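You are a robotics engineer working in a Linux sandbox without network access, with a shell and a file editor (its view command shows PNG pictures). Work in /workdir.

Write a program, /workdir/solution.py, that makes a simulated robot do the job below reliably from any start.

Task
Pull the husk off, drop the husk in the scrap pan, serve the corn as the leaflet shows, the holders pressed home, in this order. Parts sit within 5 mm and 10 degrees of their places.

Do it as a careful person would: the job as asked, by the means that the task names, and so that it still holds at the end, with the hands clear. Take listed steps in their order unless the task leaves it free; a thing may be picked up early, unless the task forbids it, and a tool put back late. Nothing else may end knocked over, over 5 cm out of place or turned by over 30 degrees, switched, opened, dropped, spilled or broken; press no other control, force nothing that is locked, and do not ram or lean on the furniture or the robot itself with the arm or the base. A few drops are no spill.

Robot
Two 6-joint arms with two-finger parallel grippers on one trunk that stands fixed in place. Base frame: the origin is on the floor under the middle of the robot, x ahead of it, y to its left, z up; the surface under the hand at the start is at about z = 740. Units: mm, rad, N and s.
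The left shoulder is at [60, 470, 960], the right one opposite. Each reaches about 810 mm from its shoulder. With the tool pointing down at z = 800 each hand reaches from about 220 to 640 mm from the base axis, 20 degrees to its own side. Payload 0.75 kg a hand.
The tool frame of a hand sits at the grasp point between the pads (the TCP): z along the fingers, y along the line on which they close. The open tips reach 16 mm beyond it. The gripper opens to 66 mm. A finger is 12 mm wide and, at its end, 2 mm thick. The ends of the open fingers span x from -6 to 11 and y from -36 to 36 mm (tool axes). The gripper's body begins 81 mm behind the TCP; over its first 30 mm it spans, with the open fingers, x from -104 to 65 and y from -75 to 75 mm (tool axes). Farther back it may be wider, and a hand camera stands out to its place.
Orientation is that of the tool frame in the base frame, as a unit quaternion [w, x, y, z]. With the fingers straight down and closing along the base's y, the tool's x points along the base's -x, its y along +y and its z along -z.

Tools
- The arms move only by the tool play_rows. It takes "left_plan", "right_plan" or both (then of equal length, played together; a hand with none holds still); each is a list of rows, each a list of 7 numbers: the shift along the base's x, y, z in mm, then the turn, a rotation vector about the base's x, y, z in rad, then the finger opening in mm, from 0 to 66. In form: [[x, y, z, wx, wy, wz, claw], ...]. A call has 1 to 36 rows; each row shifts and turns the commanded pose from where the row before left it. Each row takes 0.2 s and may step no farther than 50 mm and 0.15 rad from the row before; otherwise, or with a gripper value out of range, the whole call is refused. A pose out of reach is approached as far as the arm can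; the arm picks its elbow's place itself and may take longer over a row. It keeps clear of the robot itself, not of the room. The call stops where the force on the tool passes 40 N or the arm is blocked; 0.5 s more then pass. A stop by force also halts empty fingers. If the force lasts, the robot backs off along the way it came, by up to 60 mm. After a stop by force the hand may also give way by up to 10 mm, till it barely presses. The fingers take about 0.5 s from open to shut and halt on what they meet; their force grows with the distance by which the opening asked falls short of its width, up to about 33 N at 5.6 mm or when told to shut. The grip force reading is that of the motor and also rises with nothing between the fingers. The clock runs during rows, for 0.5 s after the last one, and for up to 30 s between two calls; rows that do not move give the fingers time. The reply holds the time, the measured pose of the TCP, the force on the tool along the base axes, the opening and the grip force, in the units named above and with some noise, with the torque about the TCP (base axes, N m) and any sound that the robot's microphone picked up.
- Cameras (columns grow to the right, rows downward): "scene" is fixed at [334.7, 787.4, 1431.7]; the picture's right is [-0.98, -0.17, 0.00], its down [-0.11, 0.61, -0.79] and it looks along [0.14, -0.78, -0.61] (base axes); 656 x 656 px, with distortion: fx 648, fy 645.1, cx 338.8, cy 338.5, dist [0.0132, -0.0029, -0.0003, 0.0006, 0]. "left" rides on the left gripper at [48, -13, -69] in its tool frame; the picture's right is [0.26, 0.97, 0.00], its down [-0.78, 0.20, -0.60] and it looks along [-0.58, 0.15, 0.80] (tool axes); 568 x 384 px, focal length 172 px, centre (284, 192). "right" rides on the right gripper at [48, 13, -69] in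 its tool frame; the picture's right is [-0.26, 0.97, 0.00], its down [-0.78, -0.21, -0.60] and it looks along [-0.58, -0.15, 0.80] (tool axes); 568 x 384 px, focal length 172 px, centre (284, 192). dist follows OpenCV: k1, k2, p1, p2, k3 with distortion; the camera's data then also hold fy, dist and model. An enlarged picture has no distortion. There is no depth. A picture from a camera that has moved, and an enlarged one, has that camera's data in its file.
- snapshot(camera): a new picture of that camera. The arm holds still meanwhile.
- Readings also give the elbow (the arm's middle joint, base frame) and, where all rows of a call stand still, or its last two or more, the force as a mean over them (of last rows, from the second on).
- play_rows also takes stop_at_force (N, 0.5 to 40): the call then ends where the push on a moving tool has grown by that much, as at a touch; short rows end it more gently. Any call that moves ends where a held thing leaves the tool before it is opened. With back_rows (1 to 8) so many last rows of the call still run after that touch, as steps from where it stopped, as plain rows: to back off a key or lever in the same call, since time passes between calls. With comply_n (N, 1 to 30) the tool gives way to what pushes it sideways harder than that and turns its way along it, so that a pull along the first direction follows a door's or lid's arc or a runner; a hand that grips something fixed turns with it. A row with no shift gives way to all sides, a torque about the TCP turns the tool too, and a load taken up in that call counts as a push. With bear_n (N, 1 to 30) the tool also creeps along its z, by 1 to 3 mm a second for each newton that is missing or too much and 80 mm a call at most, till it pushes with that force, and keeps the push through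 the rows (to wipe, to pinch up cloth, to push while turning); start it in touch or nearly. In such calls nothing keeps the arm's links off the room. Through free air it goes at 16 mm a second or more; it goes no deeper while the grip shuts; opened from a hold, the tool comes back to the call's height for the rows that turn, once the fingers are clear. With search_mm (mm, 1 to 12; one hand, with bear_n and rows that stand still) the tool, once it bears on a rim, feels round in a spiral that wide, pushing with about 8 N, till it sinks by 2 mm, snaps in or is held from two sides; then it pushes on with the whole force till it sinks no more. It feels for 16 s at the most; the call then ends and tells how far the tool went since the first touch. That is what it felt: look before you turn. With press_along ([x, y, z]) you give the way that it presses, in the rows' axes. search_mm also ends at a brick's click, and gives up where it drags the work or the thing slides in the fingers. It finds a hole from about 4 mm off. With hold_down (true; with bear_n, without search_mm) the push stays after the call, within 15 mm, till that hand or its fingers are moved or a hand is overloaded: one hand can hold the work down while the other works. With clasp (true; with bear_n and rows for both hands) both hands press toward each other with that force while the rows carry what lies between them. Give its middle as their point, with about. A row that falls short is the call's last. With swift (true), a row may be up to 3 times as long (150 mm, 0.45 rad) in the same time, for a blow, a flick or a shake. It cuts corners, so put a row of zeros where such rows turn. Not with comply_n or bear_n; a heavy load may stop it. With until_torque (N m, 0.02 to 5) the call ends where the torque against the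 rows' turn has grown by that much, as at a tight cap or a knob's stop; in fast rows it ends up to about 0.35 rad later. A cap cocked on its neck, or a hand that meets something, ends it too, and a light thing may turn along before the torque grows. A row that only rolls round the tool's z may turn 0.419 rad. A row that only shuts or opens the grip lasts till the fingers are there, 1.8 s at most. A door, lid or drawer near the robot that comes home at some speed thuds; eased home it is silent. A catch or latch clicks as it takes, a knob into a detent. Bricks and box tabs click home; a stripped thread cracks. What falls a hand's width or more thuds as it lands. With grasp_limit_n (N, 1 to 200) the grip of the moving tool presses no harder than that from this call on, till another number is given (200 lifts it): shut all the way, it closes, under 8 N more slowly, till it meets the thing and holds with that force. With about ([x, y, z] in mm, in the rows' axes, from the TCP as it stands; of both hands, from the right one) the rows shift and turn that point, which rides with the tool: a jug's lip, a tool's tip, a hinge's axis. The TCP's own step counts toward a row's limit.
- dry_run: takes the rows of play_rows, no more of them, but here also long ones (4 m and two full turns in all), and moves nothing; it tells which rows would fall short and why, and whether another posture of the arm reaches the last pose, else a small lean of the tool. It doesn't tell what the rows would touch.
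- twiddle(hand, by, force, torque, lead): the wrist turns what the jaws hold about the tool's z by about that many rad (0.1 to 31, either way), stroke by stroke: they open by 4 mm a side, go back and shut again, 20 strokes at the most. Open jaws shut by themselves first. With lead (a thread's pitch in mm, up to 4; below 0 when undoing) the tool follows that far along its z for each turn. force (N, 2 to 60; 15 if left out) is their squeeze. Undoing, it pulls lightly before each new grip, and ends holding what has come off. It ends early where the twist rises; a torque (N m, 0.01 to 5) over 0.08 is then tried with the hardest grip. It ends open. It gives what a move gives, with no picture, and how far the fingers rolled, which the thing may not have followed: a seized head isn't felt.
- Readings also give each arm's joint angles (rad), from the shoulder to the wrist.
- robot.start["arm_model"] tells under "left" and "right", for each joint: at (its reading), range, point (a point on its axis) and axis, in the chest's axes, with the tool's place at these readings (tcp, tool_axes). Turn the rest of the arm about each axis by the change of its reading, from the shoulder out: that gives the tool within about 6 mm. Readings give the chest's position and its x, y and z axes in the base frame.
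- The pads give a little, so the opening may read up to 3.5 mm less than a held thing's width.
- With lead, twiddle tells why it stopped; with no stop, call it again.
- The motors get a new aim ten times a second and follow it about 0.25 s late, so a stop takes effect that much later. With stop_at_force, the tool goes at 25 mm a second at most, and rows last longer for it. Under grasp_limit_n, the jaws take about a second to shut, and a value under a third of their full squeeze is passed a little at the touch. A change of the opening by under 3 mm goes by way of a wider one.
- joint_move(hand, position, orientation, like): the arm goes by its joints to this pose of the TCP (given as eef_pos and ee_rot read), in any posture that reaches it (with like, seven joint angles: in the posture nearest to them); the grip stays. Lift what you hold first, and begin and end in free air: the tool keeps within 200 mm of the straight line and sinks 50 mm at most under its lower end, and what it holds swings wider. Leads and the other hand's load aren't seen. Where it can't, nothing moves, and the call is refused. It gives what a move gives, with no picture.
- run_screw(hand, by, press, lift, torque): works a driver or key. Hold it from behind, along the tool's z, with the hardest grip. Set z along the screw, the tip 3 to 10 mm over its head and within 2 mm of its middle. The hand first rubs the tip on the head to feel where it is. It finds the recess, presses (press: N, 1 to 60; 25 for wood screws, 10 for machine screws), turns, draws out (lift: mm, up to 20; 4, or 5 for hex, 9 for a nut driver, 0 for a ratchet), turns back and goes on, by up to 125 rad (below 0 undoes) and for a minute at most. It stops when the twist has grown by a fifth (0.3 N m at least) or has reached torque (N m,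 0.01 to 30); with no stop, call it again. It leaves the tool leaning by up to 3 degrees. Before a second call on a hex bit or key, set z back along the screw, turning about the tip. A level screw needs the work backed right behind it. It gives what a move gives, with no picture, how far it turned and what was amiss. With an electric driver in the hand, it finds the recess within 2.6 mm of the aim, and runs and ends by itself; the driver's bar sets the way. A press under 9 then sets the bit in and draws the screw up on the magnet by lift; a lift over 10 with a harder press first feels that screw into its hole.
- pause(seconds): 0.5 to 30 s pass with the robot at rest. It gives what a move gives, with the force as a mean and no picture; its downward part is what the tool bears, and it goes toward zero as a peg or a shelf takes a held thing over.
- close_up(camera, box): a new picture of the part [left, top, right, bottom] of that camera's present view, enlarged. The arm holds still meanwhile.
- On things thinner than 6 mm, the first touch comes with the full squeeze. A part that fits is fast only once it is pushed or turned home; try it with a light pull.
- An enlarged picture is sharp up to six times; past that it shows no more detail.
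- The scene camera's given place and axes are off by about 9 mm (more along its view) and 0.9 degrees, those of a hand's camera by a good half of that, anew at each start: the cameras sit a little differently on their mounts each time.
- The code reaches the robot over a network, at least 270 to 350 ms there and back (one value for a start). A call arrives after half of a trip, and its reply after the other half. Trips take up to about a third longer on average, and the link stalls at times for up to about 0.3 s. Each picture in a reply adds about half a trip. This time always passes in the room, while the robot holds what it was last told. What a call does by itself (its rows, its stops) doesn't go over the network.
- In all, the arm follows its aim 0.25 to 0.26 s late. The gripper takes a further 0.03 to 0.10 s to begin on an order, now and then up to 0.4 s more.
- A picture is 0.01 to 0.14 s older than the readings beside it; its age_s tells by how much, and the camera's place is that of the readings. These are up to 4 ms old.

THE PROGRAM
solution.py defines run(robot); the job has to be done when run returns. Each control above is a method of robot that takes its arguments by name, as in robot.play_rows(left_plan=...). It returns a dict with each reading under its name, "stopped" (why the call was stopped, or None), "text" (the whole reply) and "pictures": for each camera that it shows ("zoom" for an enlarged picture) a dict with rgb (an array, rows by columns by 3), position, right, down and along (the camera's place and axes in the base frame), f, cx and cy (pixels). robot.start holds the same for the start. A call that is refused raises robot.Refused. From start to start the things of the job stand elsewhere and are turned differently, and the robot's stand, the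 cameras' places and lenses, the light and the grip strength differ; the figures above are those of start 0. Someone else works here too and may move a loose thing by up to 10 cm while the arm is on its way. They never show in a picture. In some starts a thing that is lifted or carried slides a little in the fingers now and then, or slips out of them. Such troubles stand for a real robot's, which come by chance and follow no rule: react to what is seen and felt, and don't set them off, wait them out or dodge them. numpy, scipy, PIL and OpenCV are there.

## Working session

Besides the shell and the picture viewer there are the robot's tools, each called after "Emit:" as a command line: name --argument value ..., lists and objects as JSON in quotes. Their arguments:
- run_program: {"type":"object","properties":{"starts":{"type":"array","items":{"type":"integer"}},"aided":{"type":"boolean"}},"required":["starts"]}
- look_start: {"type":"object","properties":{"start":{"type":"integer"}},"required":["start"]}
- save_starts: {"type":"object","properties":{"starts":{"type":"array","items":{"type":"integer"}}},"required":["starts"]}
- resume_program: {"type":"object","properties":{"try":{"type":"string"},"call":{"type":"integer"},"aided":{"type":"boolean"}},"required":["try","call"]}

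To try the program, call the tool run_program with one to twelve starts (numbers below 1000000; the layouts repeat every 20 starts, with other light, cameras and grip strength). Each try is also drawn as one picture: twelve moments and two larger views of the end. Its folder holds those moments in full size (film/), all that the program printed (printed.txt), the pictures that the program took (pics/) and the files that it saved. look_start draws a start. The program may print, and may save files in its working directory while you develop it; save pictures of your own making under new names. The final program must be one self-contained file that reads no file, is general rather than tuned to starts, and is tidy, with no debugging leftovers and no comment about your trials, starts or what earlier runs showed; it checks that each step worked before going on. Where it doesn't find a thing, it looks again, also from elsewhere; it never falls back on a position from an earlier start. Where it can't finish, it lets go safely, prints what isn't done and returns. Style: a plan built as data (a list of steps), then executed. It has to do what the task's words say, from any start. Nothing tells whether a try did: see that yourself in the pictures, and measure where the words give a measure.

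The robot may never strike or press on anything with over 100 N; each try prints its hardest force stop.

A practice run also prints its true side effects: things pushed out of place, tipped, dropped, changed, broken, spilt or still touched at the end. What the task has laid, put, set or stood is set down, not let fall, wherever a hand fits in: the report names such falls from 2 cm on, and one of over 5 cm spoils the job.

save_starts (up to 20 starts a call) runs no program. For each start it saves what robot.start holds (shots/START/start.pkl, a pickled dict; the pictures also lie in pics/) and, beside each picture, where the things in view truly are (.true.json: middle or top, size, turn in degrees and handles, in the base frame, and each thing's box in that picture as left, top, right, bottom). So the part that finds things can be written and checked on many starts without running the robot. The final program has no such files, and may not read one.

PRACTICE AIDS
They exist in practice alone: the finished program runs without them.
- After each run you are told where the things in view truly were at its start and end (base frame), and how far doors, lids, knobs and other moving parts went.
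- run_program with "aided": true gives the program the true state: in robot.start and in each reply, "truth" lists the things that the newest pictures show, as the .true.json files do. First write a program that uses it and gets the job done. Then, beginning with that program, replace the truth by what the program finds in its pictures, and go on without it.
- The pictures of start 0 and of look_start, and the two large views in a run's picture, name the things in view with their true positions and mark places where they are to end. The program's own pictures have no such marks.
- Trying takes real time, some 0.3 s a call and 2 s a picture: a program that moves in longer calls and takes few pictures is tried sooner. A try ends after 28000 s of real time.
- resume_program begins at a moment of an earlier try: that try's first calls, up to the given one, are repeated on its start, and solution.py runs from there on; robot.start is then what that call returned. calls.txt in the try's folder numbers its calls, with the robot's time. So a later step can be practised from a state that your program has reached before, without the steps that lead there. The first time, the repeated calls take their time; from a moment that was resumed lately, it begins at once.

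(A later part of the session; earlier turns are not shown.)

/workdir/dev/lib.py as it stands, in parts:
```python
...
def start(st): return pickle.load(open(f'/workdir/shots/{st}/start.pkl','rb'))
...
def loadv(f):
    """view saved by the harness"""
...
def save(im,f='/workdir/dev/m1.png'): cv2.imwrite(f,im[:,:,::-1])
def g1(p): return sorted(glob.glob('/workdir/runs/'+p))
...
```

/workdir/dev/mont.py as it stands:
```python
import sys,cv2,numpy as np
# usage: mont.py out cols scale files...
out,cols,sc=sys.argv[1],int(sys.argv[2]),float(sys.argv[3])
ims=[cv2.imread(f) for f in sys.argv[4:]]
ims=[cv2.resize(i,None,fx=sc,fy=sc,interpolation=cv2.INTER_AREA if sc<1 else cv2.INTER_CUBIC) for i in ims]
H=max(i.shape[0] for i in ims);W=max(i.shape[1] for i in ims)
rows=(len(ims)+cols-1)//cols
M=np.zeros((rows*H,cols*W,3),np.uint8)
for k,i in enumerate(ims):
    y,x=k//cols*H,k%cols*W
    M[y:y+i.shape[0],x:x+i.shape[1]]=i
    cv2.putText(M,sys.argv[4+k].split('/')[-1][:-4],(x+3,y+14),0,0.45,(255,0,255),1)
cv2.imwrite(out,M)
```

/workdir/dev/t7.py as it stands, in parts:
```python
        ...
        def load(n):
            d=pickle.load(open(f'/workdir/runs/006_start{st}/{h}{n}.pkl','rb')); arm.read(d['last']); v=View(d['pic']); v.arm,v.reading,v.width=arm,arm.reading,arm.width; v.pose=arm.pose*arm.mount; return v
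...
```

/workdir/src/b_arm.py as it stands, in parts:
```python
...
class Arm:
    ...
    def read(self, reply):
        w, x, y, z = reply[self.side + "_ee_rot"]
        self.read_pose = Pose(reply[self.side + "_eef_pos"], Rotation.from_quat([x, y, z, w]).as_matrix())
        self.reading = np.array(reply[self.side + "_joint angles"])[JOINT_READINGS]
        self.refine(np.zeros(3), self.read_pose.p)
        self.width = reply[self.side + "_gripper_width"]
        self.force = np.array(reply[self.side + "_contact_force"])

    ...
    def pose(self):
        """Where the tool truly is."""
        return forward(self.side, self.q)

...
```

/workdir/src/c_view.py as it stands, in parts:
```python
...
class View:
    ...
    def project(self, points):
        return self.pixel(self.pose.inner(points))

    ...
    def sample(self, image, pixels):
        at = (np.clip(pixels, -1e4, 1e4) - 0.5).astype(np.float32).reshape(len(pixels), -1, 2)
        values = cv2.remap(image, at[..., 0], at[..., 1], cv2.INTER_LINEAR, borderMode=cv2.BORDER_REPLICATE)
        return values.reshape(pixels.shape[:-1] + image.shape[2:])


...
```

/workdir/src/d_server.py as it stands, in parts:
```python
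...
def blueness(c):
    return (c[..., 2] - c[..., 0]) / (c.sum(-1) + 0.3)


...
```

```bash
cd /workdir; cat src/e_things.py src/g_grips.py src/m_survey.py dev/dbg.py dev/mk.sh dev/lib.py
```

```text
# ---------------------------------------------------------------- round things
# Each has its axis along the z of its frame.

def along(point, axis):
    """A frame at a point with its z along an axis; its x is level."""
    z = unit(axis)
    x = unit(np.cross(UP, z)) if abs(z[2]) < 0.999 else unit(np.cross([0, 1, 0], z))
    return Pose(point, np.stack([x, np.cross(z, x), z], 1))


def fit_round(view, kind, guess, doubt, reaches, noise=1.0):
    """Fits a round thing near a guessed pose. doubt: mm along its own x, y and z, and rad about its x and y."""
    def pose(x):
        return guess * Pose(np.zeros(3), np.eye(3)).nudged(np.r_[x * doubt, 0])

    fit = EdgeFit(view, lambda x: pose(x).inverse() * view.pose, np.zeros(5), kind(view), reaches, noise=noise)
    fit.pose = pose(fit.x)
    return fit


# A holder's frame lies under its collar; z points along the handle, away from the spike.
SPIKE, HANDLE = 20.0, 40.0
COLLAR_PART = turned_part((0, 10.6), (0.8, 11), (3, 11), (5, 8.3))
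HANDLE_PART = turned_part((5, 8.1), (8, 8.4), (34, 8.4), (39, 7), (HANDLE, 6))


def greenness(c):
    return np.minimum(c[..., 1] - c[..., 0], 1.5 * (c[..., 1] - c[..., 2])) / (c.sum(-1) + 0.3)


def holder_features(view):
    spacing = 200 / view.f
    return [(unhidden(view, lambda eye: silhouette([COLLAR_PART, HANDLE_PART], eye, spacing)),
             colour_step(lambda c: 1.5 * np.clip(greenness(c), -0.02, 0.14)))]


# A cob's frame lies in its middle.
COB_RADIUS, COB_END, COB_AXIS_Z = 22.0, 75.0, 30.5


def find_hole(view, guess, outward):
    """The ray (base frame) to the dark dot in a cob's end face near a guessed point, or None."""
    face, step = along(guess, outward), 0.25
    u, v = np.meshgrid(np.arange(-16, 16, step), np.arange(-34, 34, step))
    pixels = view.project(face.outer(np.stack([u, v, 0 * u], -1)))
    image = cv2.GaussianBlur(view.sample(view.image, pixels), (0, 0), 0.5 / step)
    corn = (2 * image[..., 0] - image[..., 2]) * view.shows(pixels)
    ring = np.sort([np.roll(corn, np.round(p[:2] / step).astype(int), (0, 1)) for p in circle(0, 4.5, 12)], 0)[2]
    contrast = (ring - corn) / (ring + 0.1) * view.shows(pixels, 8) * (np.abs(u) < 11) * (np.abs(v) < 29)
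    top = np.unravel_index(contrast.argmax(), u.shape)
    if contrast[top] < 0.2:
        return None
    dark = np.clip(0.7 * ring[top] + 0.3 * corn[top] - corn, 0, 0.3 * (ring[top] - corn[top]))
    dark *= np.hypot(u - u[top], v - v[top]) < 4
    return unit(face.outer(vec((dark * u).sum(), (dark * v).sum(), 0) / dark.sum()) - view.pose.p)


# ---------------------------------------------------------------- grips

PAD_X = 2.7       # the middle of the fingertips along the tool's x


def in_hand(angle, at, depth):
    """The pose in the tool's frame of a round thing that is gripped at its own z = at, so deep beyond the TCP.

    Its -z makes this angle (degrees) with the fingers, toward the camera's side."""
    R = rot_y(angle * DEG + np.pi)
    return Pose(vec(PAD_X, 0, depth) - at * R[:, 2], R)


def aim(held, point, axis, wrist):
    """The tool pose that has a held thing at a point and along an axis, with the wrist off to this side of it."""
    def frame(z, side):
        x = unit(side - (side @ z) * z)
        return np.stack([x, np.cross(z, x), z], 1)

    R = frame(unit(axis), wrist) @ frame(held.R[:, 2], -UP).T
    return Pose(point - R @ held.p, R)


# ---------------------------------------------------------------- getting ready

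INWARD = {"left": -1, "right": 1}      # the way along y in which each hand faces the other


def park_pose(arm):
    return Pose(vec(330, -330 * INWARD[arm.side], 990), tool_axes(np.pi, 0))


def viewpoint(arm, target, heading, lean, roll, distance):
    """A pose that has the target in the free part of the hand's picture; angles in degrees, as for the right hand."""
    m = INWARD[arm.side]
    R = tool_axes(m * heading * DEG, lean * DEG) @ rot_z(m * roll * DEG)
    sight = R @ arm.mount.R @ unit(vec(0, -0.35, 1))
    return arm.raised(Pose(target - distance * sight - R @ arm.mount.p, R))


def first_sight(rig, arm, server):
    """Looks over the middle of the table until the server is seen."""
    spots = [vec(440, y, TABLE) for y in (0, -90, 90, 0)]
    for target, distance in zip(([server.p] if server else []) + spots, (300, 300, 330, 330, 380)):
        rig.go(arm, viewpoint(arm, target, 90, 35, 0, distance))
        fit = seek_server(rig.look(arm))
        if fit:
            return fit.server
    raise Trouble("the server was not found")


def find_mount(rig, arm, server):
    for shift in (-45, -20, -70):
        above = server.outer([shift, -10 * INWARD[arm.side], 120])
        rig.go(arm, arm.raised(Pose(above, tool_axes(INWARD[arm.side] * 90 * DEG, 35 * DEG))))
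        mount = calibrate_mount(rig.look(arm, (194, 100, 374, 222)))
        if mount:
            return mount
    raise Trouble(f"the {arm.side} camera does not see its fingers")


def calibrate(rig):
    """Measures the joint offsets and camera mounts of both arms against the server, and returns its pose."""
    server, sightings = None, []
    for arm in rig.arms:
        server = first_sight(rig, arm, server)
        arm.mount = find_mount(rig, arm, server)
        for angles in ((90, 30, -10, 260), (110, 55, -60, 270), (-30, 40, 90, 270), (30, 40, 0, 270)):
            rig.go(arm, viewpoint(arm, server.p, *angles))
            view = rig.look(arm)
            fit = seek_server(view, server)
            if fit:
                sightings.append((view, fit))
        rig.go(arm, park_pose(arm))
    while all(sum(view.arm is arm for view, _ in sightings) >= 3 for arm in rig.arms):
        server, errors, misses = adjust_arms(sightings, server)
        log("calibration", misses.max().round(2), min(round(float(f.share), 2) for _, f in sightings), len(misses))
        if misses.max() < 1.3:
            for arm in rig.arms:
                arm.offset, arm.mount = errors[arm][:6], arm.mount.nudged(errors[arm][6:])
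            return server
        del sightings[misses.argmax()]
    raise Trouble("the views of the server do not agree")


# ---- development harness
import pickle, time
np.set_printoptions(precision=2, suppress=True, linewidth=200)
G = {}
def log(*a): print(f"[{G['rig'].reply['clock'] if 'rig' in G and hasattr(G['rig'],'reply') else 0:.0f}s #{G.get('calls',0)}]", *a)
class Tap:
    def __init__(s, r): s.r = r; s.start = r.start; s.Refused = r.Refused; G['truth'] = r.start.get('truth')
    def __getattr__(s, n):
        def f(**k):
            out = getattr(s.r, n)(**k); G['calls'] = G.get('calls', 0) + 1
            if out.get('truth'): G['truth'] = out['truth']
            if out.get('stopped'): log('STOPPED', n, out['stopped'])
            t = out.get('text', '')
            for line in t.splitlines():
                if any(w in line.lower() for w in ('heard', 'short')): log('TEXT', line[:200])
            return out
        return f
_look = Rig.look
def look(rig, arm=None, box=None, tag=None):
    p0 = arm and arm.pose.p; v = _look(rig, arm, box); G.setdefault('creep', []).append(np.linalg.norm(arm.pose.p - p0) if arm else 0); n = G['pic'] = G.get('pic', 0) + 1
    import inspect
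    tag = tag or [f.function for f in inspect.stack()[1:4] if f.function != 'look_closely'][0]
    name = f"v{n:03d}_{arm.side if arm else 'scene'}_{tag}"
    cv2.imwrite(name + '.png', v.rgb[:, :, ::-1])
    d = dict(f=v.f, centre=v.centre, p=v.pose.p, R=v.pose.R, truth=G.get('truth'), side=arm and arm.side, call=G.get('calls'),
             arms={a.side: dict(reading=a.reading, offset=a.offset, mp=a.mount.p, mR=a.mount.R, width=a.width, held=a.held and (a.held.p, a.held.R)) for a in rig.arms},
             server=G.get('server') and (G['server'].p, G['server'].R))
    pickle.dump(d, open(name + '.pkl', 'wb')); v.name = name
    return v
Rig.look = look
def show(arm, tag=''):
    log(tag, arm.side, 'p', arm.pose.p.round(1), 'F', arm.force, 'w', arm.width, G['rig'].reply.get(arm.side + '_gripper_force'))
def truth(name):
    T = G['truth']; T = T['things'] if isinstance(T, dict) else T
    return [t for t in T if t['name'] == name]
def state_line(rig):
    return 'STATE ' + repr({a.side: [x.tolist() for x in (a.offset, a.mount.p, a.mount.R, a.command, a.drift, a.way)] + [a.claw, a.load, a.held and [a.held.p.tolist(), a.held.R.tolist()]] for a in rig.arms} | {'server': [G['server'].p.tolist(), G['server'].R.tolist()]})
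def begin(robot):
    rig = G['rig'] = Rig(Tap(robot))
    for arm in rig.arms: rig.sync(arm, inverse(arm.side, park_pose(arm)))
    G['server'] = calibrate(rig)
    t = truth('corn server')[0]; log('server off', G['server'].p[:2] - t['centre'][:2], round(heading_of(G['server'].R[:, 0]) / DEG - t['yaw'] - 90, 1))
    open('state.txt', 'a').write(f"{G['calls']} " + state_line(rig) + '\n')
    return rig
def resume(robot, path, call):
    line = [l for l in open('/workdir/runs/' + path + '/state.txt') if l.startswith(f'{call} ')][-1]; S = eval(line.split('STATE', 1)[1])
    st = dict(robot.start); old = pickle.load(open('/workdir/shots/0/start.pkl', 'rb')); st['pictures'] = old['pictures']
    for k, v in S.get('reply', {}).items(): st.setdefault(k, v)
    tap = Tap(robot); tap.start = st; rig = G['rig'] = Rig(tap); rig.reply = st; G['calls'] = call
    for a in rig.arms:
        s = S[a.side]; a.offset, mp, mR, a.command, a.drift, a.way = map(np.array, s[:6]); a.mount = Pose(mp, mR); a.claw, a.load = s[6:8]; a.astray = False
        a.held = Pose(s[8][0], np.array(s[8][1])) if len(s) > 8 and s[8] else None
    G['server'] = Pose(S['server'][0], np.array(S['server'][1]))
    return rig
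def mark(rig): open('state.txt', 'a').write(f"{G['calls']} " + state_line(rig) + '\n')
#!/bin/bash
cd /workdir; cat src/[a-y]_*.py dev/dbg.py "$@" > solution.py; python3 -m py_compile solution.py && wc -l solution.py
import pickle,glob,time,json,sys
exec(''.join(open(f).read() for f in sorted(glob.glob('/workdir/src/[a-y]_*.py'))))
np.set_printoptions(precision=2,suppress=True,linewidth=200)
def start(st): return pickle.load(open(f'/workdir/shots/{st}/start.pkl','rb'))
def things(st): return json.load(open(f'/workdir/shots/{st}/pics/000_scene.true.json'))['things']
class FakeArm: pass
def loadv(f):
    """view saved by the harness"""
    f=f.replace('.png','').replace('.pkl',''); d=pickle.load(open(f+'.pkl','rb')); R=d['R']
    v=View(dict(rgb=cv2.imread(f+'.png')[:,:,::-1],f=d['f'],cx=d['centre'][0],cy=d['centre'][1],position=d['p'],right=R[:,0],down=R[:,1],along=R[:,2]))
    v.arms={}
    for side,a in d['arms'].items():
        arm=Arm.__new__(Arm); arm.side=side; arm.reading=a['reading']; arm.offset=a['offset']; arm.mount=Pose(a['mp'],a['mR']); arm.width=a['width']; arm.cargo=np.zeros((0,3)); arm.held=a.get('held') and Pose(*a['held']); v.arms[side]=arm
    if d['side']: v.arm=v.arms[d['side']]; v.reading=v.arm.reading; v.width=v.arm.width
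    v.truth=d['truth']; v.server=d['server'] and Pose(*d['server']); v.name=f; v.d=d
    return v
def rectify(v,P,ur,vr,s):
    u=np.arange(ur[0],ur[1],1/s); w=np.arange(vr[1],vr[0],-1/s); U,V=np.meshgrid(u,w)
    im=v.sample(v.rgb,v.project(P.outer(np.stack([U,V,0*U],-1)))).copy()
    for a in range(int(np.ceil(ur[0]/10)*10),int(ur[1]),10):
        x=int((a-ur[0])*s); cv2.line(im,(x,0),(x,8),(255,0,0),1)
        if a%20==0: cv2.putText(im,str(a),(x-10,20),0,.35,(255,0,0),1)
    for a in range(int(np.ceil(vr[0]/10)*10),int(vr[1]),10):
        y=int((vr[1]-a)*s); cv2.line(im,(0,y),(8,y),(255,0,0),1); cv2.putText(im,str(a),(10,y+4),0,.35,(255,0,0),1)
    return im
def save(im,f='/workdir/dev/m1.png'): cv2.imwrite(f,im[:,:,::-1])
def g1(p): return sorted(glob.glob('/workdir/runs/'+p))
def draw(v,fit,im=None,s=1):
    im=cv2.resize(v.rgb,None,fx=s,fy=s,interpolation=cv2.INTER_CUBIC) if im is None else im
    if fit is not None and fit.score>0:
        for p,g in zip(fit.at,fit.good): cv2.circle(im,(int(p[0]*s),int(p[1]*s)),1,(255,0,255) if g else (255,0,0),-1)
    return im
def label(im,t): cv2.putText(im,str(t),(3,12),0,.42,(255,0,255),1); return im
def grid(ims,c):
    ims=list(ims); ims+=[0*ims[0]]*(-len(ims)%c); return np.vstack([np.hstack(ims[i:i+c]) for i in range(0,len(ims),c)])
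```

```bash
cd /workdir; cat dev/x5.py dev/x6.py dev/x7.py dev/x9.py; ls runs/016_start24 runs/016_start33
```

```text
def run(robot):
    rig = resume(robot, '010_start15', 28); L, Rr = rig.arms; server = G['server']; yaw = heading_of(server.R[:, 0])
    R = tool_axes(yaw + np.pi, 0); L.claw = 26
    g = Pose(server.outer([GROOVES[2], 88.4, PLATE_Z + 0.5]) - R @ vec(2.7, 0, 16), R)
    rig.go(L, g.shifted(12 * UP)); rig.settle(L, g.shifted(12 * UP)); rig.move(L, g.shifted(-2 * UP), speed=30, free=False); show(L, 'down'); rig.grip(L, 0); show(L, 'shut')
    for mm in (10, 20, 30, 40):
        rig.move(L, g.shifted(mm * server.R[:, 1]), speed=30, free=False); show(L, mm); rig.look(L, tag='drag'); log(truth('corn server'))
    rig.grip(L, 26); rig.move(L, L.pose.shifted(100 * UP))
def axis_of(t):
    d = level(t['yaw'] * DEG); return d if d[1] > 0 else -d
def holder_box(P): return P.outer([[x, y, z] for x in (-20, 20) for y in (-20, 20) for z in (-8, 48)])
def see_holder(rig, arm, guess, doubt, tag):
    v = rig.look_closely(arm, holder_box(guess)); f = fit_round(v, holder_features, guess, doubt, (5, 3, 1.5, .8))
    log(tag, v.name, 'share %.2f' % f.share, f.x * doubt * [1, 1, 1, 57, 57]); return f.pose
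def run(robot):
    rig = begin(robot); L, Rr = rig.arms; server = G['server']; T0 = robot.start['truth']
    ts = [t for t in T0 if t['name'] == 'corn server'][0]; M = server * planar(*ts['centre'][:2], (ts['yaw'] + 90) * DEG).inverse()
    yaw = heading_of(server.R[:, 0]); Y = server.R[:, 1]
    cob = sorted([t for t in T0 if t['name'] == 'trimmed cob'], key=lambda t: t['centre'][0])[1]; d = axis_of(cob)
    held = in_hand(65, 0, 7); g = aim(held, M.outer(cob['centre']), d, UP)
    rig.go(L, g.shifted(60 * UP)); rig.look(L, tag='cobnear'); rig.move(L, g, speed=60); rig.settle(L, g); rig.grip(L, 0); show(L, 'shut'); L.load = .2
    p = aim(held, server.outer([GROOVES[0], 0, 30.5]), Y, UP)
    rig.move(L, g.shifted(50 * UP), p.shifted(50 * UP), p.shifted(15 * UP)); rig.settle(L, p.shifted(15 * UP)); rig.look(L, tag='cobheld')
    rig.move(L, p.shifted(-1 * UP), speed=30, free=False); L.load = 0; rig.grip(L, 56); rig.move(L, p.shifted(80 * UP)); rig.look(L, tag='cobplaced')
    hs = sorted([t for t in T0 if t['name'] == 'corn holder'], key=lambda t: -t['centre'][1]); byaw = (hs[0]['yaw'] + 90) * DEG
    hs = sorted(hs, key=lambda t: -np.dot(t['centre'], level(byaw + np.pi / 2)) + .2 * np.dot(t['centre'], level(byaw)))
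    near, far = (along(M.outer(t['centre']) - 10 * UP, UP) for t in hs[:2])
    # from above
    held = in_hand(-37, 36, 8); side = level(byaw - 90 * DEG); Rr.claw = 34
    pre = aim(held, far.p, UP, side).shifted(35 * UP); rig.go(Rr, pre); rig.look(Rr, tag='toppre')
    far = see_holder(rig, Rr, far, vec(5, 5, 1, .005, .005), 'top'); g = aim(held, far.p, UP, side)
    rig.move(Rr, g, speed=60); rig.settle(Rr, g); rig.look(Rr, tag='topat'); rig.grip(Rr, 0); show(Rr, 'shut'); Rr.held = Rr.pose.inverse() * far
    rig.move(Rr, g.shifted(35 * UP), speed=50, free=False); see_holder(rig, Rr, Rr.pose * Rr.held, vec(1, 1, 2, .05, .05), 'topheld')
    axis = vec(0, -np.sin(16 * DEG), np.cos(16 * DEG)); X = vec(370, 120, 860)
    give = aim(held, X, axis, vec(0, -1, 0)); theld = in_hand(70, 14, 6); L.claw = 34
    back = unit(np.cross(axis, [1, 0, 0])); pre = aim(theld, X, axis, back).shifted(35 * back)
    rig.go(L, pre.shifted(20 * back)); rig.go(Rr, give); rig.move(L, pre); rig.look(L, tag='takepre')
    h = see_holder(rig, L, Rr.pose * Rr.held, vec(5, 5, 5, .06, .06), 'take1')
    g = aim(theld, h.p, h.R[:, 2], back); rig.move(L, g.shifted(16 * back), speed=50); rig.settle(L, g.shifted(16 * back))
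    h = see_holder(rig, L, h, vec(2, 2, 2, .04, .04), 'take2')
    g = aim(theld, h.p, h.R[:, 2], back); rig.move(L, g, speed=40); rig.settle(L, g); rig.look(L, tag='takeat'); rig.look(Rr, tag='takeat'); rig.look(None, (200, 300, 500, 600), tag='hand')
    rig.grip(L, 0); show(L, 'shut'); rig.grip(Rr, 30); rig.move(Rr, Rr.pose.shifted(-50 * Rr.pose.R[:, 2]), speed=80); show(L, 'taken')
    h = see_holder(rig, L, L.pose * theld, vec(2, 2, 2, .06, .06), 'taken'); L.held = L.pose.inverse() * h
    # from the side
    held = in_hand(68, 22, 6); side = -level(-45 * DEG); Rr.claw = 34
    pre = aim(held, near.p, UP, side).shifted(30 * side + 10 * UP); rig.go(Rr, pre); rig.look(Rr, tag='sidepre')
    near = see_holder(rig, Rr, near, vec(5, 5, 2, .01, .01), 'side'); g = aim(held, near.p, UP, side)
    rig.move(Rr, g, speed=50); rig.settle(Rr, g); rig.grip(Rr, 0); show(Rr, 'shut'); Rr.held = Rr.pose.inverse() * near
    rig.move(Rr, g.shifted(35 * UP), speed=50, free=False)
    for arm in rig.arms:
        out = -INWARD[arm.side] * Y; hole = server.outer([GROOVES[0], 0, 30.5]) + 75 * out
        for gap, up in ((45, 35), (30, 15), (27, 0)):
            P = aim(arm.held, hole + gap * out + up * UP, out, UP)
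            (rig.go if up == 35 else rig.move)(arm, P); rig.settle(arm, P); rig.look(arm, tag='end')
            rig.look_closely(arm, np.vstack([holder_box(arm.pose * arm.held), along(hole, out).outer(turned_part((0, 24)))]))
            arm.held = arm.pose.inverse() * see_holder(rig, arm, arm.pose * arm.held, vec(2, 2, 2, .06, .06), 'inhand')
    log([t['centre'] for t in truth('trimmed cob')][:1], M.inverse().outer((Rr.pose * Rr.held).outer([0, 0, 10])), [t for t in truth('corn holder') if t['centre'][1] > -165][:1])
    mark(rig)
def holder_box(P): return P.outer([[x, y, z] for x in (-20, 20) for y in (-20, 20) for z in (-8, 48)])
def near(name, p): 
    T = truth(name); return min(T, key=lambda t: np.linalg.norm(np.array(t['centre']) - p)) if T else None
GIVE = vec(4, 2.75, 2.0, 22, 22, 22) / 1000
def run(robot):
    rig = resume(robot, '012_start1', 109); L, Rr = rig.arms; server = G['server']; Y = server.R[:, 1]; holes = {}
    dz = {L: 0.5, Rr: 2.5}; rec = []
    for arm in rig.arms:
        out = -INWARD[arm.side] * Y; hole = server.outer([GROOVES[0], 0, 30.5]) + 75 * out
        v = rig.look_closely(arm, np.vstack([holder_box(arm.pose * arm.held), along(hole, out).outer(turned_part((0, 24)))]))
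        r = find_hole(v, hole, out); holes[arm] = v.pose.p + r * (770.5 + dz[arm] - v.pose.p[2]) / r[2]
        P = aim(arm.held, holes[arm] + 23 * out, out, UP); rig.move(arm, P, speed=30); rig.settle(arm, P, within=.5)
    F = 0
    for i, gap in enumerate((20, 17, 14, 11, 8, 5, 2, 0, 0, 0, 0, 0)):
        cmds = {}
        for arm in rig.arms:
            out = -INWARD[arm.side] * Y; P = aim(arm.held, holes[arm] + gap * out, out, UP); q = inverse(arm.side, P)
            push = joint_torques(arm.side, q, -out, holes[arm] + gap * out)
            move = inverse(arm.side, P.shifted(-out)) - q
            c = q - arm.offset + arm.drift + arm.lag(q, np.sign(move)) + F * GIVE * push
            cmds[arm] = [arm.command + (c - arm.command) * t for t in (.4, .8, 1)]
        rig.play(cmds)
        s = f'{gap} F={F:.1f} '; gaps = []
        for arm in rig.arms:
            H = arm.pose * arm.held; e = server.R.T @ (H.p - holes[arm]); gaps.append(-INWARD[arm.side] * e[1])
            rec.append((arm.side, arm.q, arm.command - arm.reading - arm.lag(arm.q, 0), arm.force, rig.reply[arm.side + '_wrist_torque']))
            if i % 2: rig.look_closely(arm, np.vstack([holder_box(arm.pose * arm.held), along(holes[arm], Y).outer(turned_part((0, 24)))]))
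            s += f"{e.round(1)} {(server.R.T @ H.R[:, 2] / DEG)[[0, 2]].round(1)} F{arm.force} {near('corn holder', H.p)['centre'] if i % 2 else ''} | "
        log(s, near('trimmed cob', holes[Rr])['centre']); pickle.dump(rec, open('rec.pkl', 'wb'))
        F = np.clip(F + max(1.2 * (np.mean(gaps) - gap), 3 * (gap == 0)), 0, 30)
    mark(rig)
def axis_of(t):
    d = level(t['yaw'] * DEG); return d if d[1] > 0 else -d
def run(robot):
    rig = begin(robot); L, Rr = rig.arms; server = G['server']; T0 = robot.start['truth']
    ts = [t for t in T0 if t['name'] == 'corn server'][0]; M = server * planar(*ts['centre'][:2], (ts['yaw'] + 90) * DEG).inverse()
    pickle.dump((M.p, M.R, T0), open('map.pkl', 'wb'))
    rig.go(Rr, viewpoint(Rr, vec(370, -280, 780), 180, 12, 0, 240)); rig.look(Rr, tag='block')
    rig.go(Rr, viewpoint(Rr, vec(520, -280, 780), 180, 8, 0, 290)); rig.look(Rr, tag='pan')
    rig.go(Rr, viewpoint(Rr, vec(450, -290, 780), 90, 12, 0, 380)); rig.look(Rr, tag='both')
    c = [t for t in T0 if t['name'] == 'butter crock']
    if c:
        c = M.outer(c[0]['centre']); P = aim(in_hand(-38, 8, 6), c, UP, -level(70 * DEG)); rig.go(Rr, P.shifted(45 * UP)); rig.look(Rr, tag='crock'); rig.look_closely(Rr, along(c, UP).outer(turned_part((-18, 35), (18, 35))))
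    ring = server.outer([RING_X, 0, 30]); P = aim(in_hand(-38, 8, 6), ring, UP, -level(45 * DEG)).shifted(30 * UP - 50 * level(45 * DEG))
    rig.go(Rr, P); rig.look(Rr, tag='ring'); rig.go(Rr, park_pose(Rr))
    rig.go(L, viewpoint(L, vec(440, 290, 770), 90, 12, 0, 370)); rig.look(L, tag='board')
    cobs = sorted([t for t in T0 if t['name'] == 'trimmed cob'], key=lambda t: t['centre'][0])
    for cob, at in ((cobs[0], 30), (cobs[-1], 0)):
        g = aim(in_hand(60, at, 7), M.outer(cob['centre']), axis_of(cob), UP); rig.go(L, g.shifted(70 * UP)); rig.look(L, tag='near%d' % at)
    print('creep', np.percentile(G['creep'], [50, 100]))
runs/016_start24:
calls.txt
film
film.png
map.pkl
pics
printed.txt
solution.py
state.txt
v001_left_first_sight.pkl
v001_left_first_sight.png
v002_left_find_mount.pkl
v002_left_find_mount.png
v003_left_calibrate.pkl
v003_left_calibrate.png
v004_left_calibrate.pkl
v004_left_calibrate.png
v005_left_calibrate.pkl
v005_left_calibrate.png
v006_left_calibrate.pkl
v006_left_calibrate.png
v007_right_first_sight.pkl
v007_right_first_sight.png
v008_right_find_mount.pkl
v008_right_find_mount.png
v009_right_calibrate.pkl
v009_right_calibrate.png
v010_right_calibrate.pkl
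v010_right_calibrate.png
v011_right_calibrate.pkl
v011_right_calibrate.png
v012_right_calibrate.pkl
v012_right_calibrate.png
v013_right_block.pkl
v013_right_block.png
v014_right_pan.pkl
v014_right_pan.png
v015_right_both.pkl
v015_right_both.png
v016_right_crock.pkl
v016_right_crock.png
v017_right_run.pkl
v017_right_run.png
v018_right_ring.pkl
v018_right_ring.png
v019_left_board.pkl
v019_left_board.png
v020_left_near30.pkl
v020_left_near30.png
v021_left_near0.pkl
v021_left_near0.png

runs/016_start33:
calls.txt
film
film.png
map.pkl
pics
printed.txt
solution.py
state.txt
v001_left_first_sight.pkl
v001_left_first_sight.png
v002_left_find_mount.pkl
v002_left_find_mount.png
v003_left_calibrate.pkl
v003_left_calibrate.png
v004_left_calibrate.pkl
v004_left_calibrate.png
v005_left_calibrate.pkl
v005_left_calibrate.png
v006_left_calibrate.pkl
v006_left_calibrate.png
v007_right_first_sight.pkl
v007_right_first_sight.png
v008_right_find_mount.pkl
v008_right_find_mount.png
v009_right_calibrate.pkl
v009_right_calibrate.png
v010_right_calibrate.pkl
v010_right_calibrate.png
v011_right_calibrate.pkl
v011_right_calibrate.png
v012_right_calibrate.pkl
v012_right_calibrate.png
v013_right_block.pkl
v013_right_block.png
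v014_right_pan.pkl
v014_right_pan.png
v015_right_both.pkl
v015_right_both.png
v016_right_crock.pkl
v016_right_crock.png
v017_right_run.pkl
v017_right_run.png
v018_right_ring.pkl
v018_right_ring.png
v019_left_board.pkl
v019_left_board.png
v020_left_near30.pkl
v020_left_near30.png
v021_left_near0.pkl
v021_left_near0.png
```

```bash
cd /workdir; python3 dev/mont.py dev/m1.png 3 1 runs/016_start24/v0*_right_{block,pan,both,crock,ring}*.png runs/016_start24/v0*_left_{board,near30,near0}*.png 2>&1 | tail -2; ls runs/016_start24/*.png | wc -l
```

```text
22
```

View /workdir/start0/pics/000_scene.png

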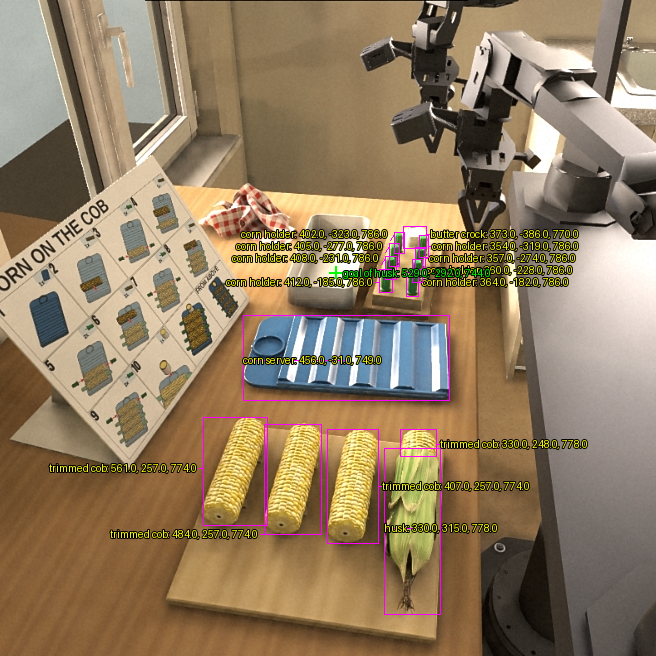

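View /workdir/dev/m1.png

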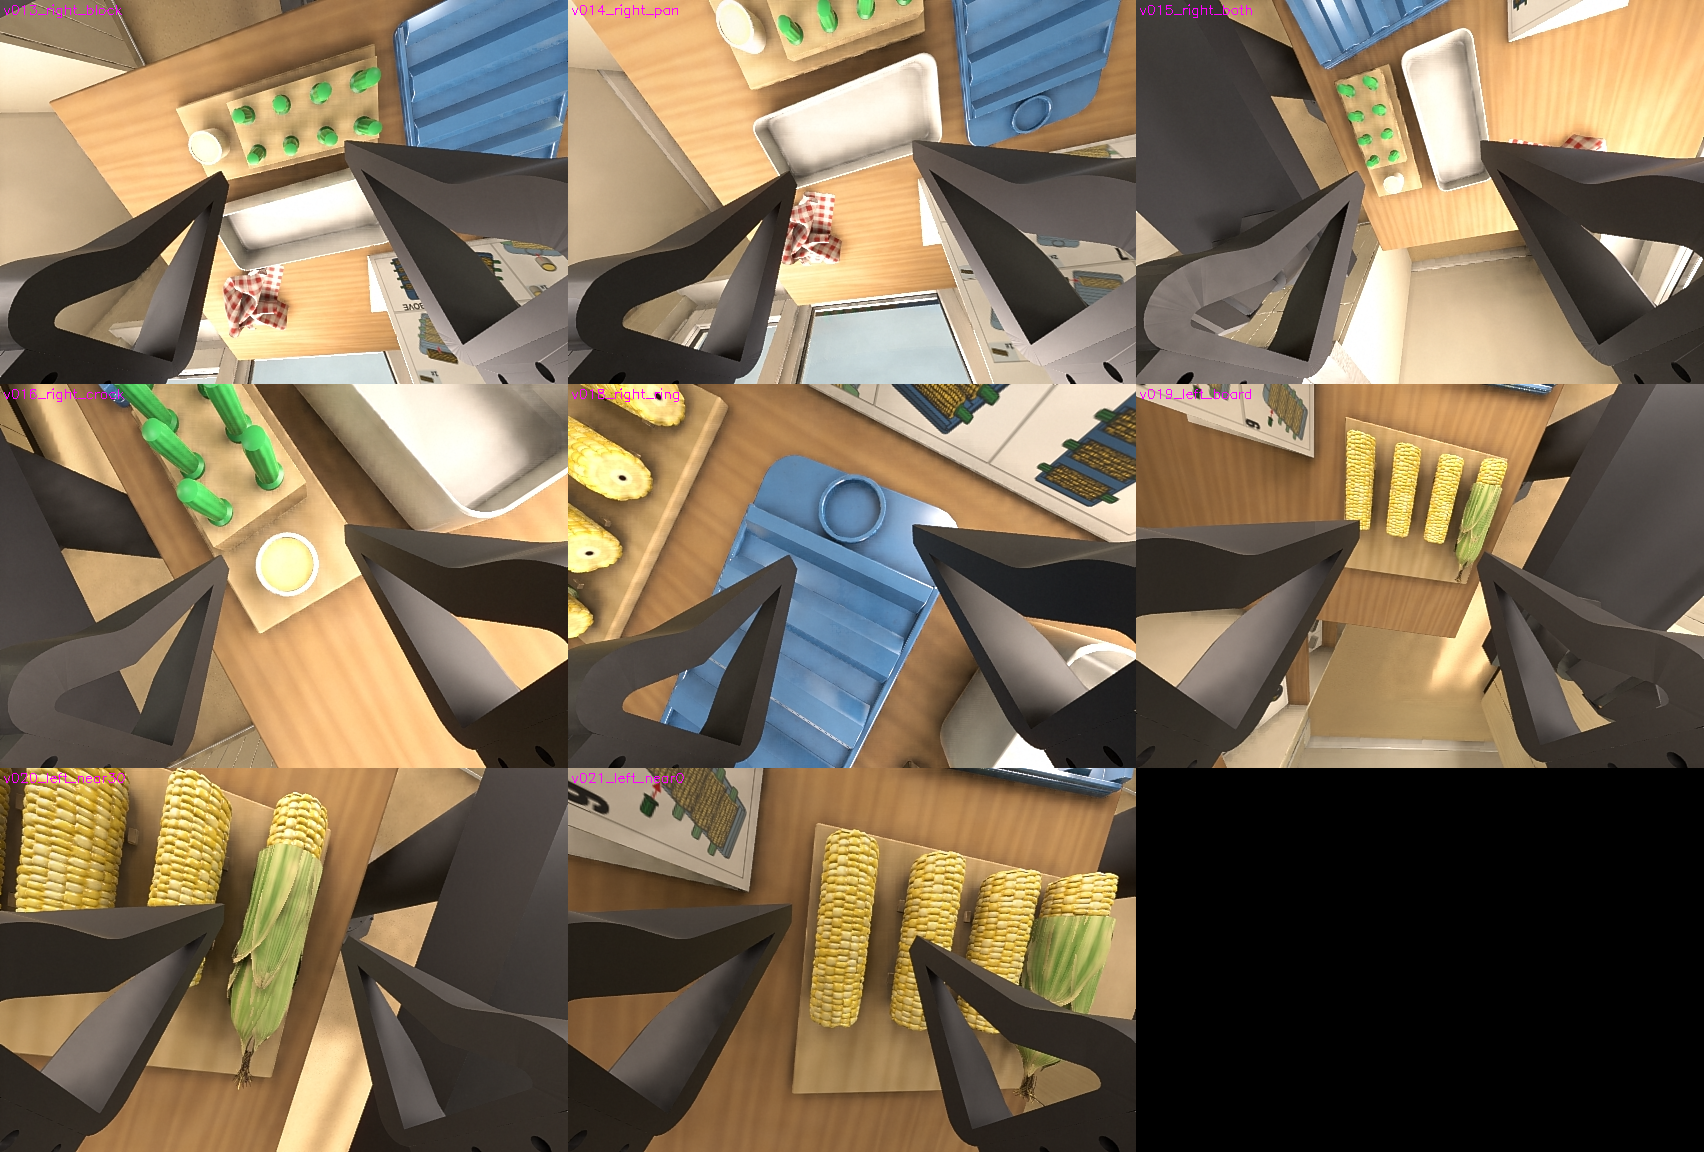

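```bash
cd /workdir; ls runs/016_start24/pics | head -20; cat runs/016_start24/pics/$(ls runs/016_start24/pics | grep json | sed -n 6p); echo; head -c 1500 runs/016_start24/calls.txt; echo; cat runs/016_start33/printed.txt; python3 -c "
import pickle
d=pickle.load(open('shots/0/start.pkl','rb'));print(d.keys());print(d['text']);print({k:v for k,v in d['pictures']['left'].items() if k!='rgb'})"
```

```text
000_left.json
000_left.png
000_right.json
000_right.png
000_scene.json
000_scene.png
005_left.json
005_left.png
007_zoom.json
007_zoom.png
010_left.json
010_left.png
012_left.json
012_left.png
015_left.json
015_left.png
018_left.json
018_left.png
022_right.json
022_right.png
{"position": [441.5, 26.7, 997.1], "right": [-0.9959, -0.0775, 0.0466], "down": [-0.0717, 0.9907, 0.116], "along": [-0.0551, 0.1122, -0.9922], "f": 171.9, "cx": 284.0, "cy": 192.0, "age_s": 0.087}
1 2.0 s joint_move
2 3.7 s joint_move
3 8.0 s play_rows
4 8.4 s snapshot
5 10.9 s play_rows
6 11.2 s close_up
7 13.5 s play_rows
8 14.0 s snapshot
9 18.1 s play_rows
10 18.4 s snapshot
11 24.1 s play_rows
12 24.4 s snapshot
13 30.5 s play_rows
14 30.9 s snapshot
15 39.0 s play_rows
16 43.3 s play_rows
17 43.6 s snapshot
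18 46.1 s play_rows
19 46.5 s close_up
20 48.5 s play_rows
21 48.8 s snapshot
22 52.9 s play_rows
23 53.2 s snapshot
24 58.7 s play_rows
25 59.0 s snapshot
26 65.1 s play_rows
27 65.4 s snapshot
28 73.5 s play_rows
29 75.4 s play_rows
30 75.8 s snapshot
31 78.2 s play_rows
32 78.8 s snapshot
33 83.1 s play_rows
34 83.5 s snapshot
35 86.8 s play_rows
36 87.2 s snapshot
37 87.7 s close_up
38 92.2 s play_rows
39 92.5 s snapshot
40 98.7 s play_rows
41 102.8 s play_rows
42 103.1 s snapshot
43 106.0 s play_rows
44 106.4 s snapshot
45 109.3 s play_rows
46 109.6 s snapshot

[72s #28] calibration 0.74 0.54 8
[72s #28] server off [ 0.31 -2.42] 0.0
creep [0.71 1.46]
dict_keys(['stopped', 'text', 'clock', 'left_eef_pos', 'left_ee_rot', 'left_contact_force', 'left_wrist_torque', 'left_gripper_width', 'left_gripper_force', 'left_joint angles', 'left_elbow', 'right_eef_pos', 'right_ee_rot', 'right_contact_force', 'right_wrist_torque', 'right_gripper_width', 'right_gripper_force', 'right_joint angles', 'right_elbow', 'chest position', 'chest axes', 'pictures', 'arm_model'])
clock: 0.0
left_eef_pos: [285.8, 43.4, 1039.4]
left_ee_rot: [-0.006, 0.002, 1.0, 0.01]
left_contact_force: [0.2, -1.3, 0.1]
left_wrist_torque: [0.03, -0.02, -0.02]
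left_gripper_width: 66.0
left_gripper_force: 0.1
left_joint angles: [1.084, 0.475, 0.0, 0.963, 0.002, 1.728, 1.079]
left_elbow: [149.0, 302.1, 1200.0]
right_eef_pos: [353.5, -222.6, 1050.1]
right_ee_rot: [-0.008, -0.002, 1.0, -0.007]
right_contact_force: [0.0, -0.4, 0.7]
right_wrist_torque: [0.03, 0.01, -0.03]
right_gripper_width: 66.0
right_gripper_force: 0.0
right_joint angles: [0.7, 0.098, 0.0, 1.484, 0.0, 1.583, 0.696]
right_elbow: [127.0, -413.1, 1252.9]
chest position: [0.0, 0.1, 960.2]
chest axes: [[1.0, 0.0, 0.0], [0.0, 1.0, 0.0], [0.0, 0.0, 1.0]]
{'position': array([ 239.2,   29.9, 1109.5]), 'right': array([-0.253 ,  0.9671,  0.0237]), 'down': array([0.7839, 0.1906, 0.591 ]), 'along': array([ 0.5671,  0.1681, -0.8063]), 'f': 171.9, 'cx': 284.0, 'cy': 192.0, 'age_s': 0.04}
```

```bash
cd /workdir; for s in 24 29 31 32 33 34; do for f in runs/016_start$s/pics/03[5-8]*.json; do echo $f $(cut -c1-170 $f); done; done
```

```text
runs/016_start24/pics/036_right.json {"position": [354.3, -89.3, 988.9], "right": [0.3175, -0.9331, -0.1691], "down": [-0.9482, -0.3151, -0.0412], "along": [-0.0148, 0.1734, -0.9848], "f": 171.9, "cx": 284.0
runs/016_start29/pics/036_right.json {"position": [370.8, -81.1, 984.8], "right": [0.3172, -0.9352, -0.1575], "down": [-0.9483, -0.3145, -0.0428], "along": [-0.0095, 0.1629, -0.9866], "f": 171.9, "cx": 284.0
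runs/016_start31/pics/036_right.json {"position": [356.6, -88.3, 977.3], "right": [0.3227, -0.9311, -0.1702], "down": [-0.9463, -0.3204, -0.0418], "along": [-0.0157, 0.1745, -0.9845], "f": 171.9, "cx": 284.0
runs/016_start32/pics/036_right.json {"position": [372.5, -64.6, 1001.3], "right": [0.3044, -0.9317, -0.1981], "down": [-0.9525, -0.2987, -0.0586], "along": [-0.0046, 0.2067, -0.9784], "f": 171.9, "cx": 284.
runs/016_start33/pics/036_right.json {"position": [363.6, -100.8, 984.1], "right": [0.3193, -0.9336, -0.1629], "down": [-0.9476, -0.3165, -0.0436], "along": [-0.0108, 0.1683, -0.9857], "f": 171.9, "cx": 284.
runs/016_start34/pics/036_right.json {"position": [364.0, -79.0, 971.4], "right": [0.3158, -0.9336, -0.1697], "down": [-0.9487, -0.3134, -0.041], "along": [-0.015, 0.1739, -0.9846], "f": 171.9, "cx": 284.0,
```

```bash
cd /workdir/dev; cat > t24.py <<'E'
exec(open('lib.py').read())
for s in (24,29,31,32,33,34):
    a=loadv(g1(f'016_start{s}/v016*.pkl')[0]); b=loadv(g1(f'016_start{s}/v017*.pkl')[0])
    print(s,(b.pose.p-a.pose.p).round(2),((b.reading-a.reading)*1000).round(2))
E
python3 t24.py; ls ../runs/016_start24/pics | wc -l;  ls ../runs/016_start24/pics | tail -30 | tr '\n' ' '
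```

```text
24 [ 0.02  0.02 -0.12] [ 0.12  0.43 -0.09  0.03 -0.15  0.05]
29 [ 0.13  0.01 -0.05] [ 0.15  0.38 -0.39  0.12 -0.19  0.08]
31 [ 0.08  0.15 -0.11] [ 0.56  0.55 -0.33  0.12 -0.15  0.07]
32 [-0.29 -0.01 -0.03] [-0.24 -0.39  0.85 -0.24  0.26 -0.13]
33 [ 0.1   0.09 -0.1 ] [ 0.38  0.56 -0.39  0.11 -0.19  0.08]
34 [-0.05  0.09 -0.01] [ 0.26 -0.    0.09 -0.03  0.09 -0.03]
48
022_right.json 022_right.png 025_zoom.json 025_zoom.png 027_right.json 027_right.png 030_right.json 030_right.png 033_right.json 033_right.png 036_right.json 036_right.png 040_right.json 040_right.png 042_right.json 042_right.png 045_right.json 045_right.png 048_right.json 048_right.png 049_zoom.json 049_zoom.png 052_right.json 052_right.png 056_left.json 056_left.png 059_left.json 059_left.png 061_left.json 061_left.png 
```

```bash
cd /workdir/dev; cat > t25.py <<'E'
exec(open('lib.py').read())
for f in g1('016_start33/v0*.pkl')[10:]:
    d=pickle.load(open(f,'rb')); print(f[-22:],[t['centre'] for t in d['truth'] if t['name']=='butter crock'], d['p'].round())
def yellowness(c): return (c[...,1]-c[...,2]-np.maximum(c[...,0]-c[...,1],0))/(c.sum(-1)+0.3)
ims=[]
for s in (24,29,31,32,33,34):
    v=loadv(g1(f'016_start{s}/v*board.pkl')[0])
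    X,Y=np.meshgrid(np.arange(270,640,1.5),np.arange(480,100,-1.5)); px=v.project(np.stack([X,Y,0*X+774],-1))
    im=v.sample(v.image,px); y=yellowness(im); g=(im[...,1]-im[...,0])/(im.sum(-1)+.3)
    gray=lambda a,lo,hi: np.repeat(np.clip((a-lo)/(hi-lo)*255,0,255).astype(np.uint8)[...,None],3,2)
    ims.append(np.vstack([v.sample(v.rgb,px),gray(y,-.03,.13),gray(g,-.06,.04)]))
save(np.hstack(ims))
E
python3 t25.py
```

```text
11_right_calibrate.pkl [[361.0, -374.0, 770.0]] [255.  -4. 926.]
12_right_calibrate.pkl [[361.0, -374.0, 770.0]] [368. -98. 987.]
3/v013_right_block.pkl [[361.0, -374.0, 770.0]] [ 352. -258. 1018.]
t33/v014_right_pan.pkl [[361.0, -374.0, 770.0]] [ 475. -258. 1066.]
33/v015_right_both.pkl [[361.0, -374.0, 770.0]] [ 481. -257. 1159.]
3/v016_right_crock.pkl [[337.0, -355.0, 770.0]] [ 371. -386.  913.]
t33/v017_right_run.pkl [[337.0, -355.0, 770.0]] [ 371. -386.  913.]
33/v018_right_ring.pkl [[337.0, -355.0, 770.0]] [550. -73. 899.]
33/v019_left_board.pkl [[337.0, -355.0, 770.0]] [ 468.  261. 1136.]
3/v020_left_near30.pkl [[337.0, -355.0, 770.0]] [347. 277. 941.]
33/v021_left_near0.pkl [[337.0, -355.0, 770.0]] [579. 254. 939.]
```

View /workdir/dev/m1.png

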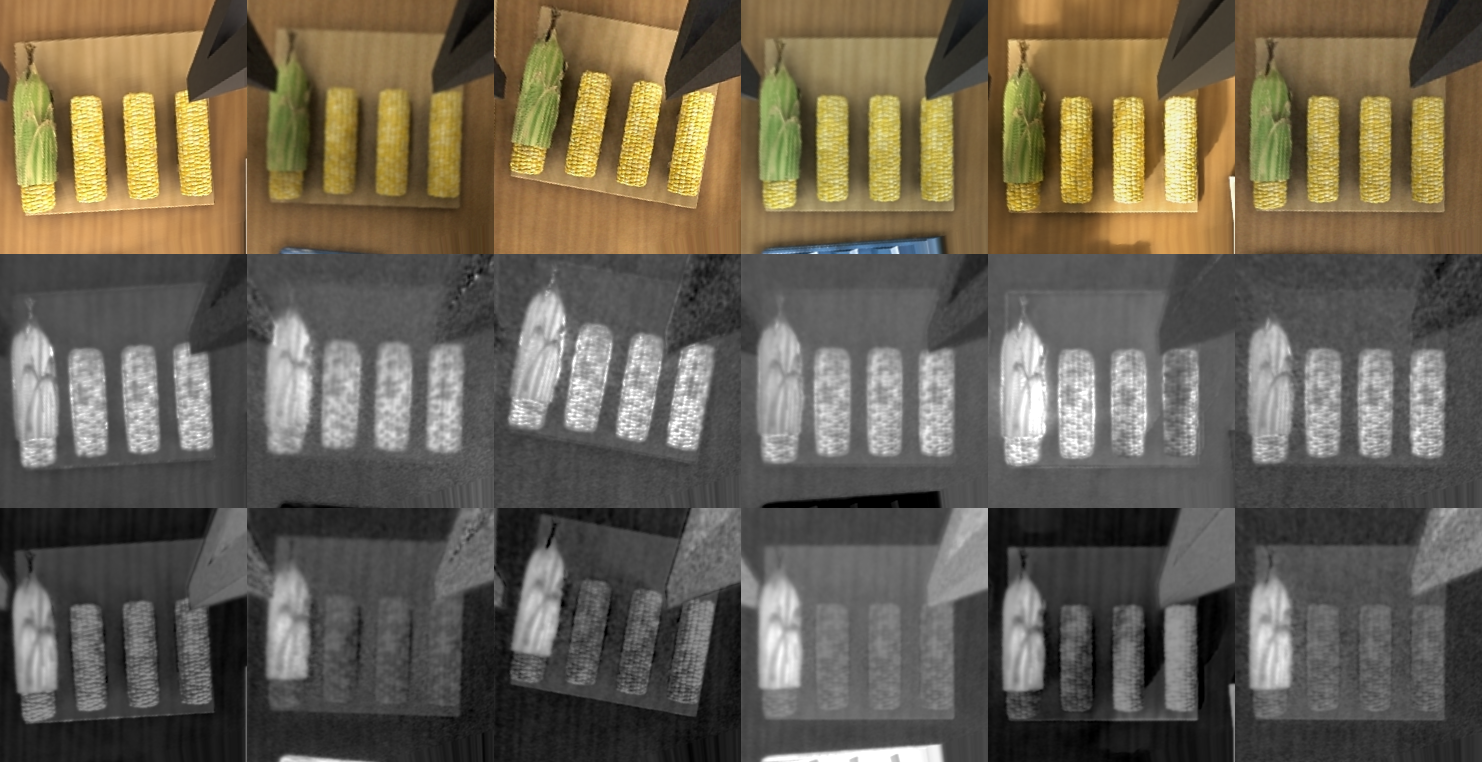

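```bash
cd /workdir/dev; cat > t26.py <<'E'
exec(open('lib.py').read())
ims=[]
gray=lambda a,lo,hi: np.repeat(np.clip((a-lo)/(hi-lo)*255,0,255).astype(np.uint8)[...,None],3,2)
for s in (24,25,27,29,31,32,33,34):
    col=[]
    X,Y=np.meshgrid(np.arange(260,640,2.),np.arange(-80,-480,-2.))
    for tag in ('pan','both'):
        v=loadv(g1(f'016_start{s}/v*{tag}.pkl')[0]); px=v.project(np.stack([X,Y,0*X+788],-1))
        col+=[v.sample(v.rgb,px),gray(blueness(v.sample(v.image,px)),-.14,.02)]
    v=loadv(g1(f'016_start{s}/v*right_run.pkl')[0]); col.append(cv2.resize(v.rgb[:,92:476],(190,190),interpolation=cv2.INTER_AREA))
    ims.append(np.vstack(col))
save(np.hstack(ims))
E
python3 t26.py
```

```text
(no output)
```

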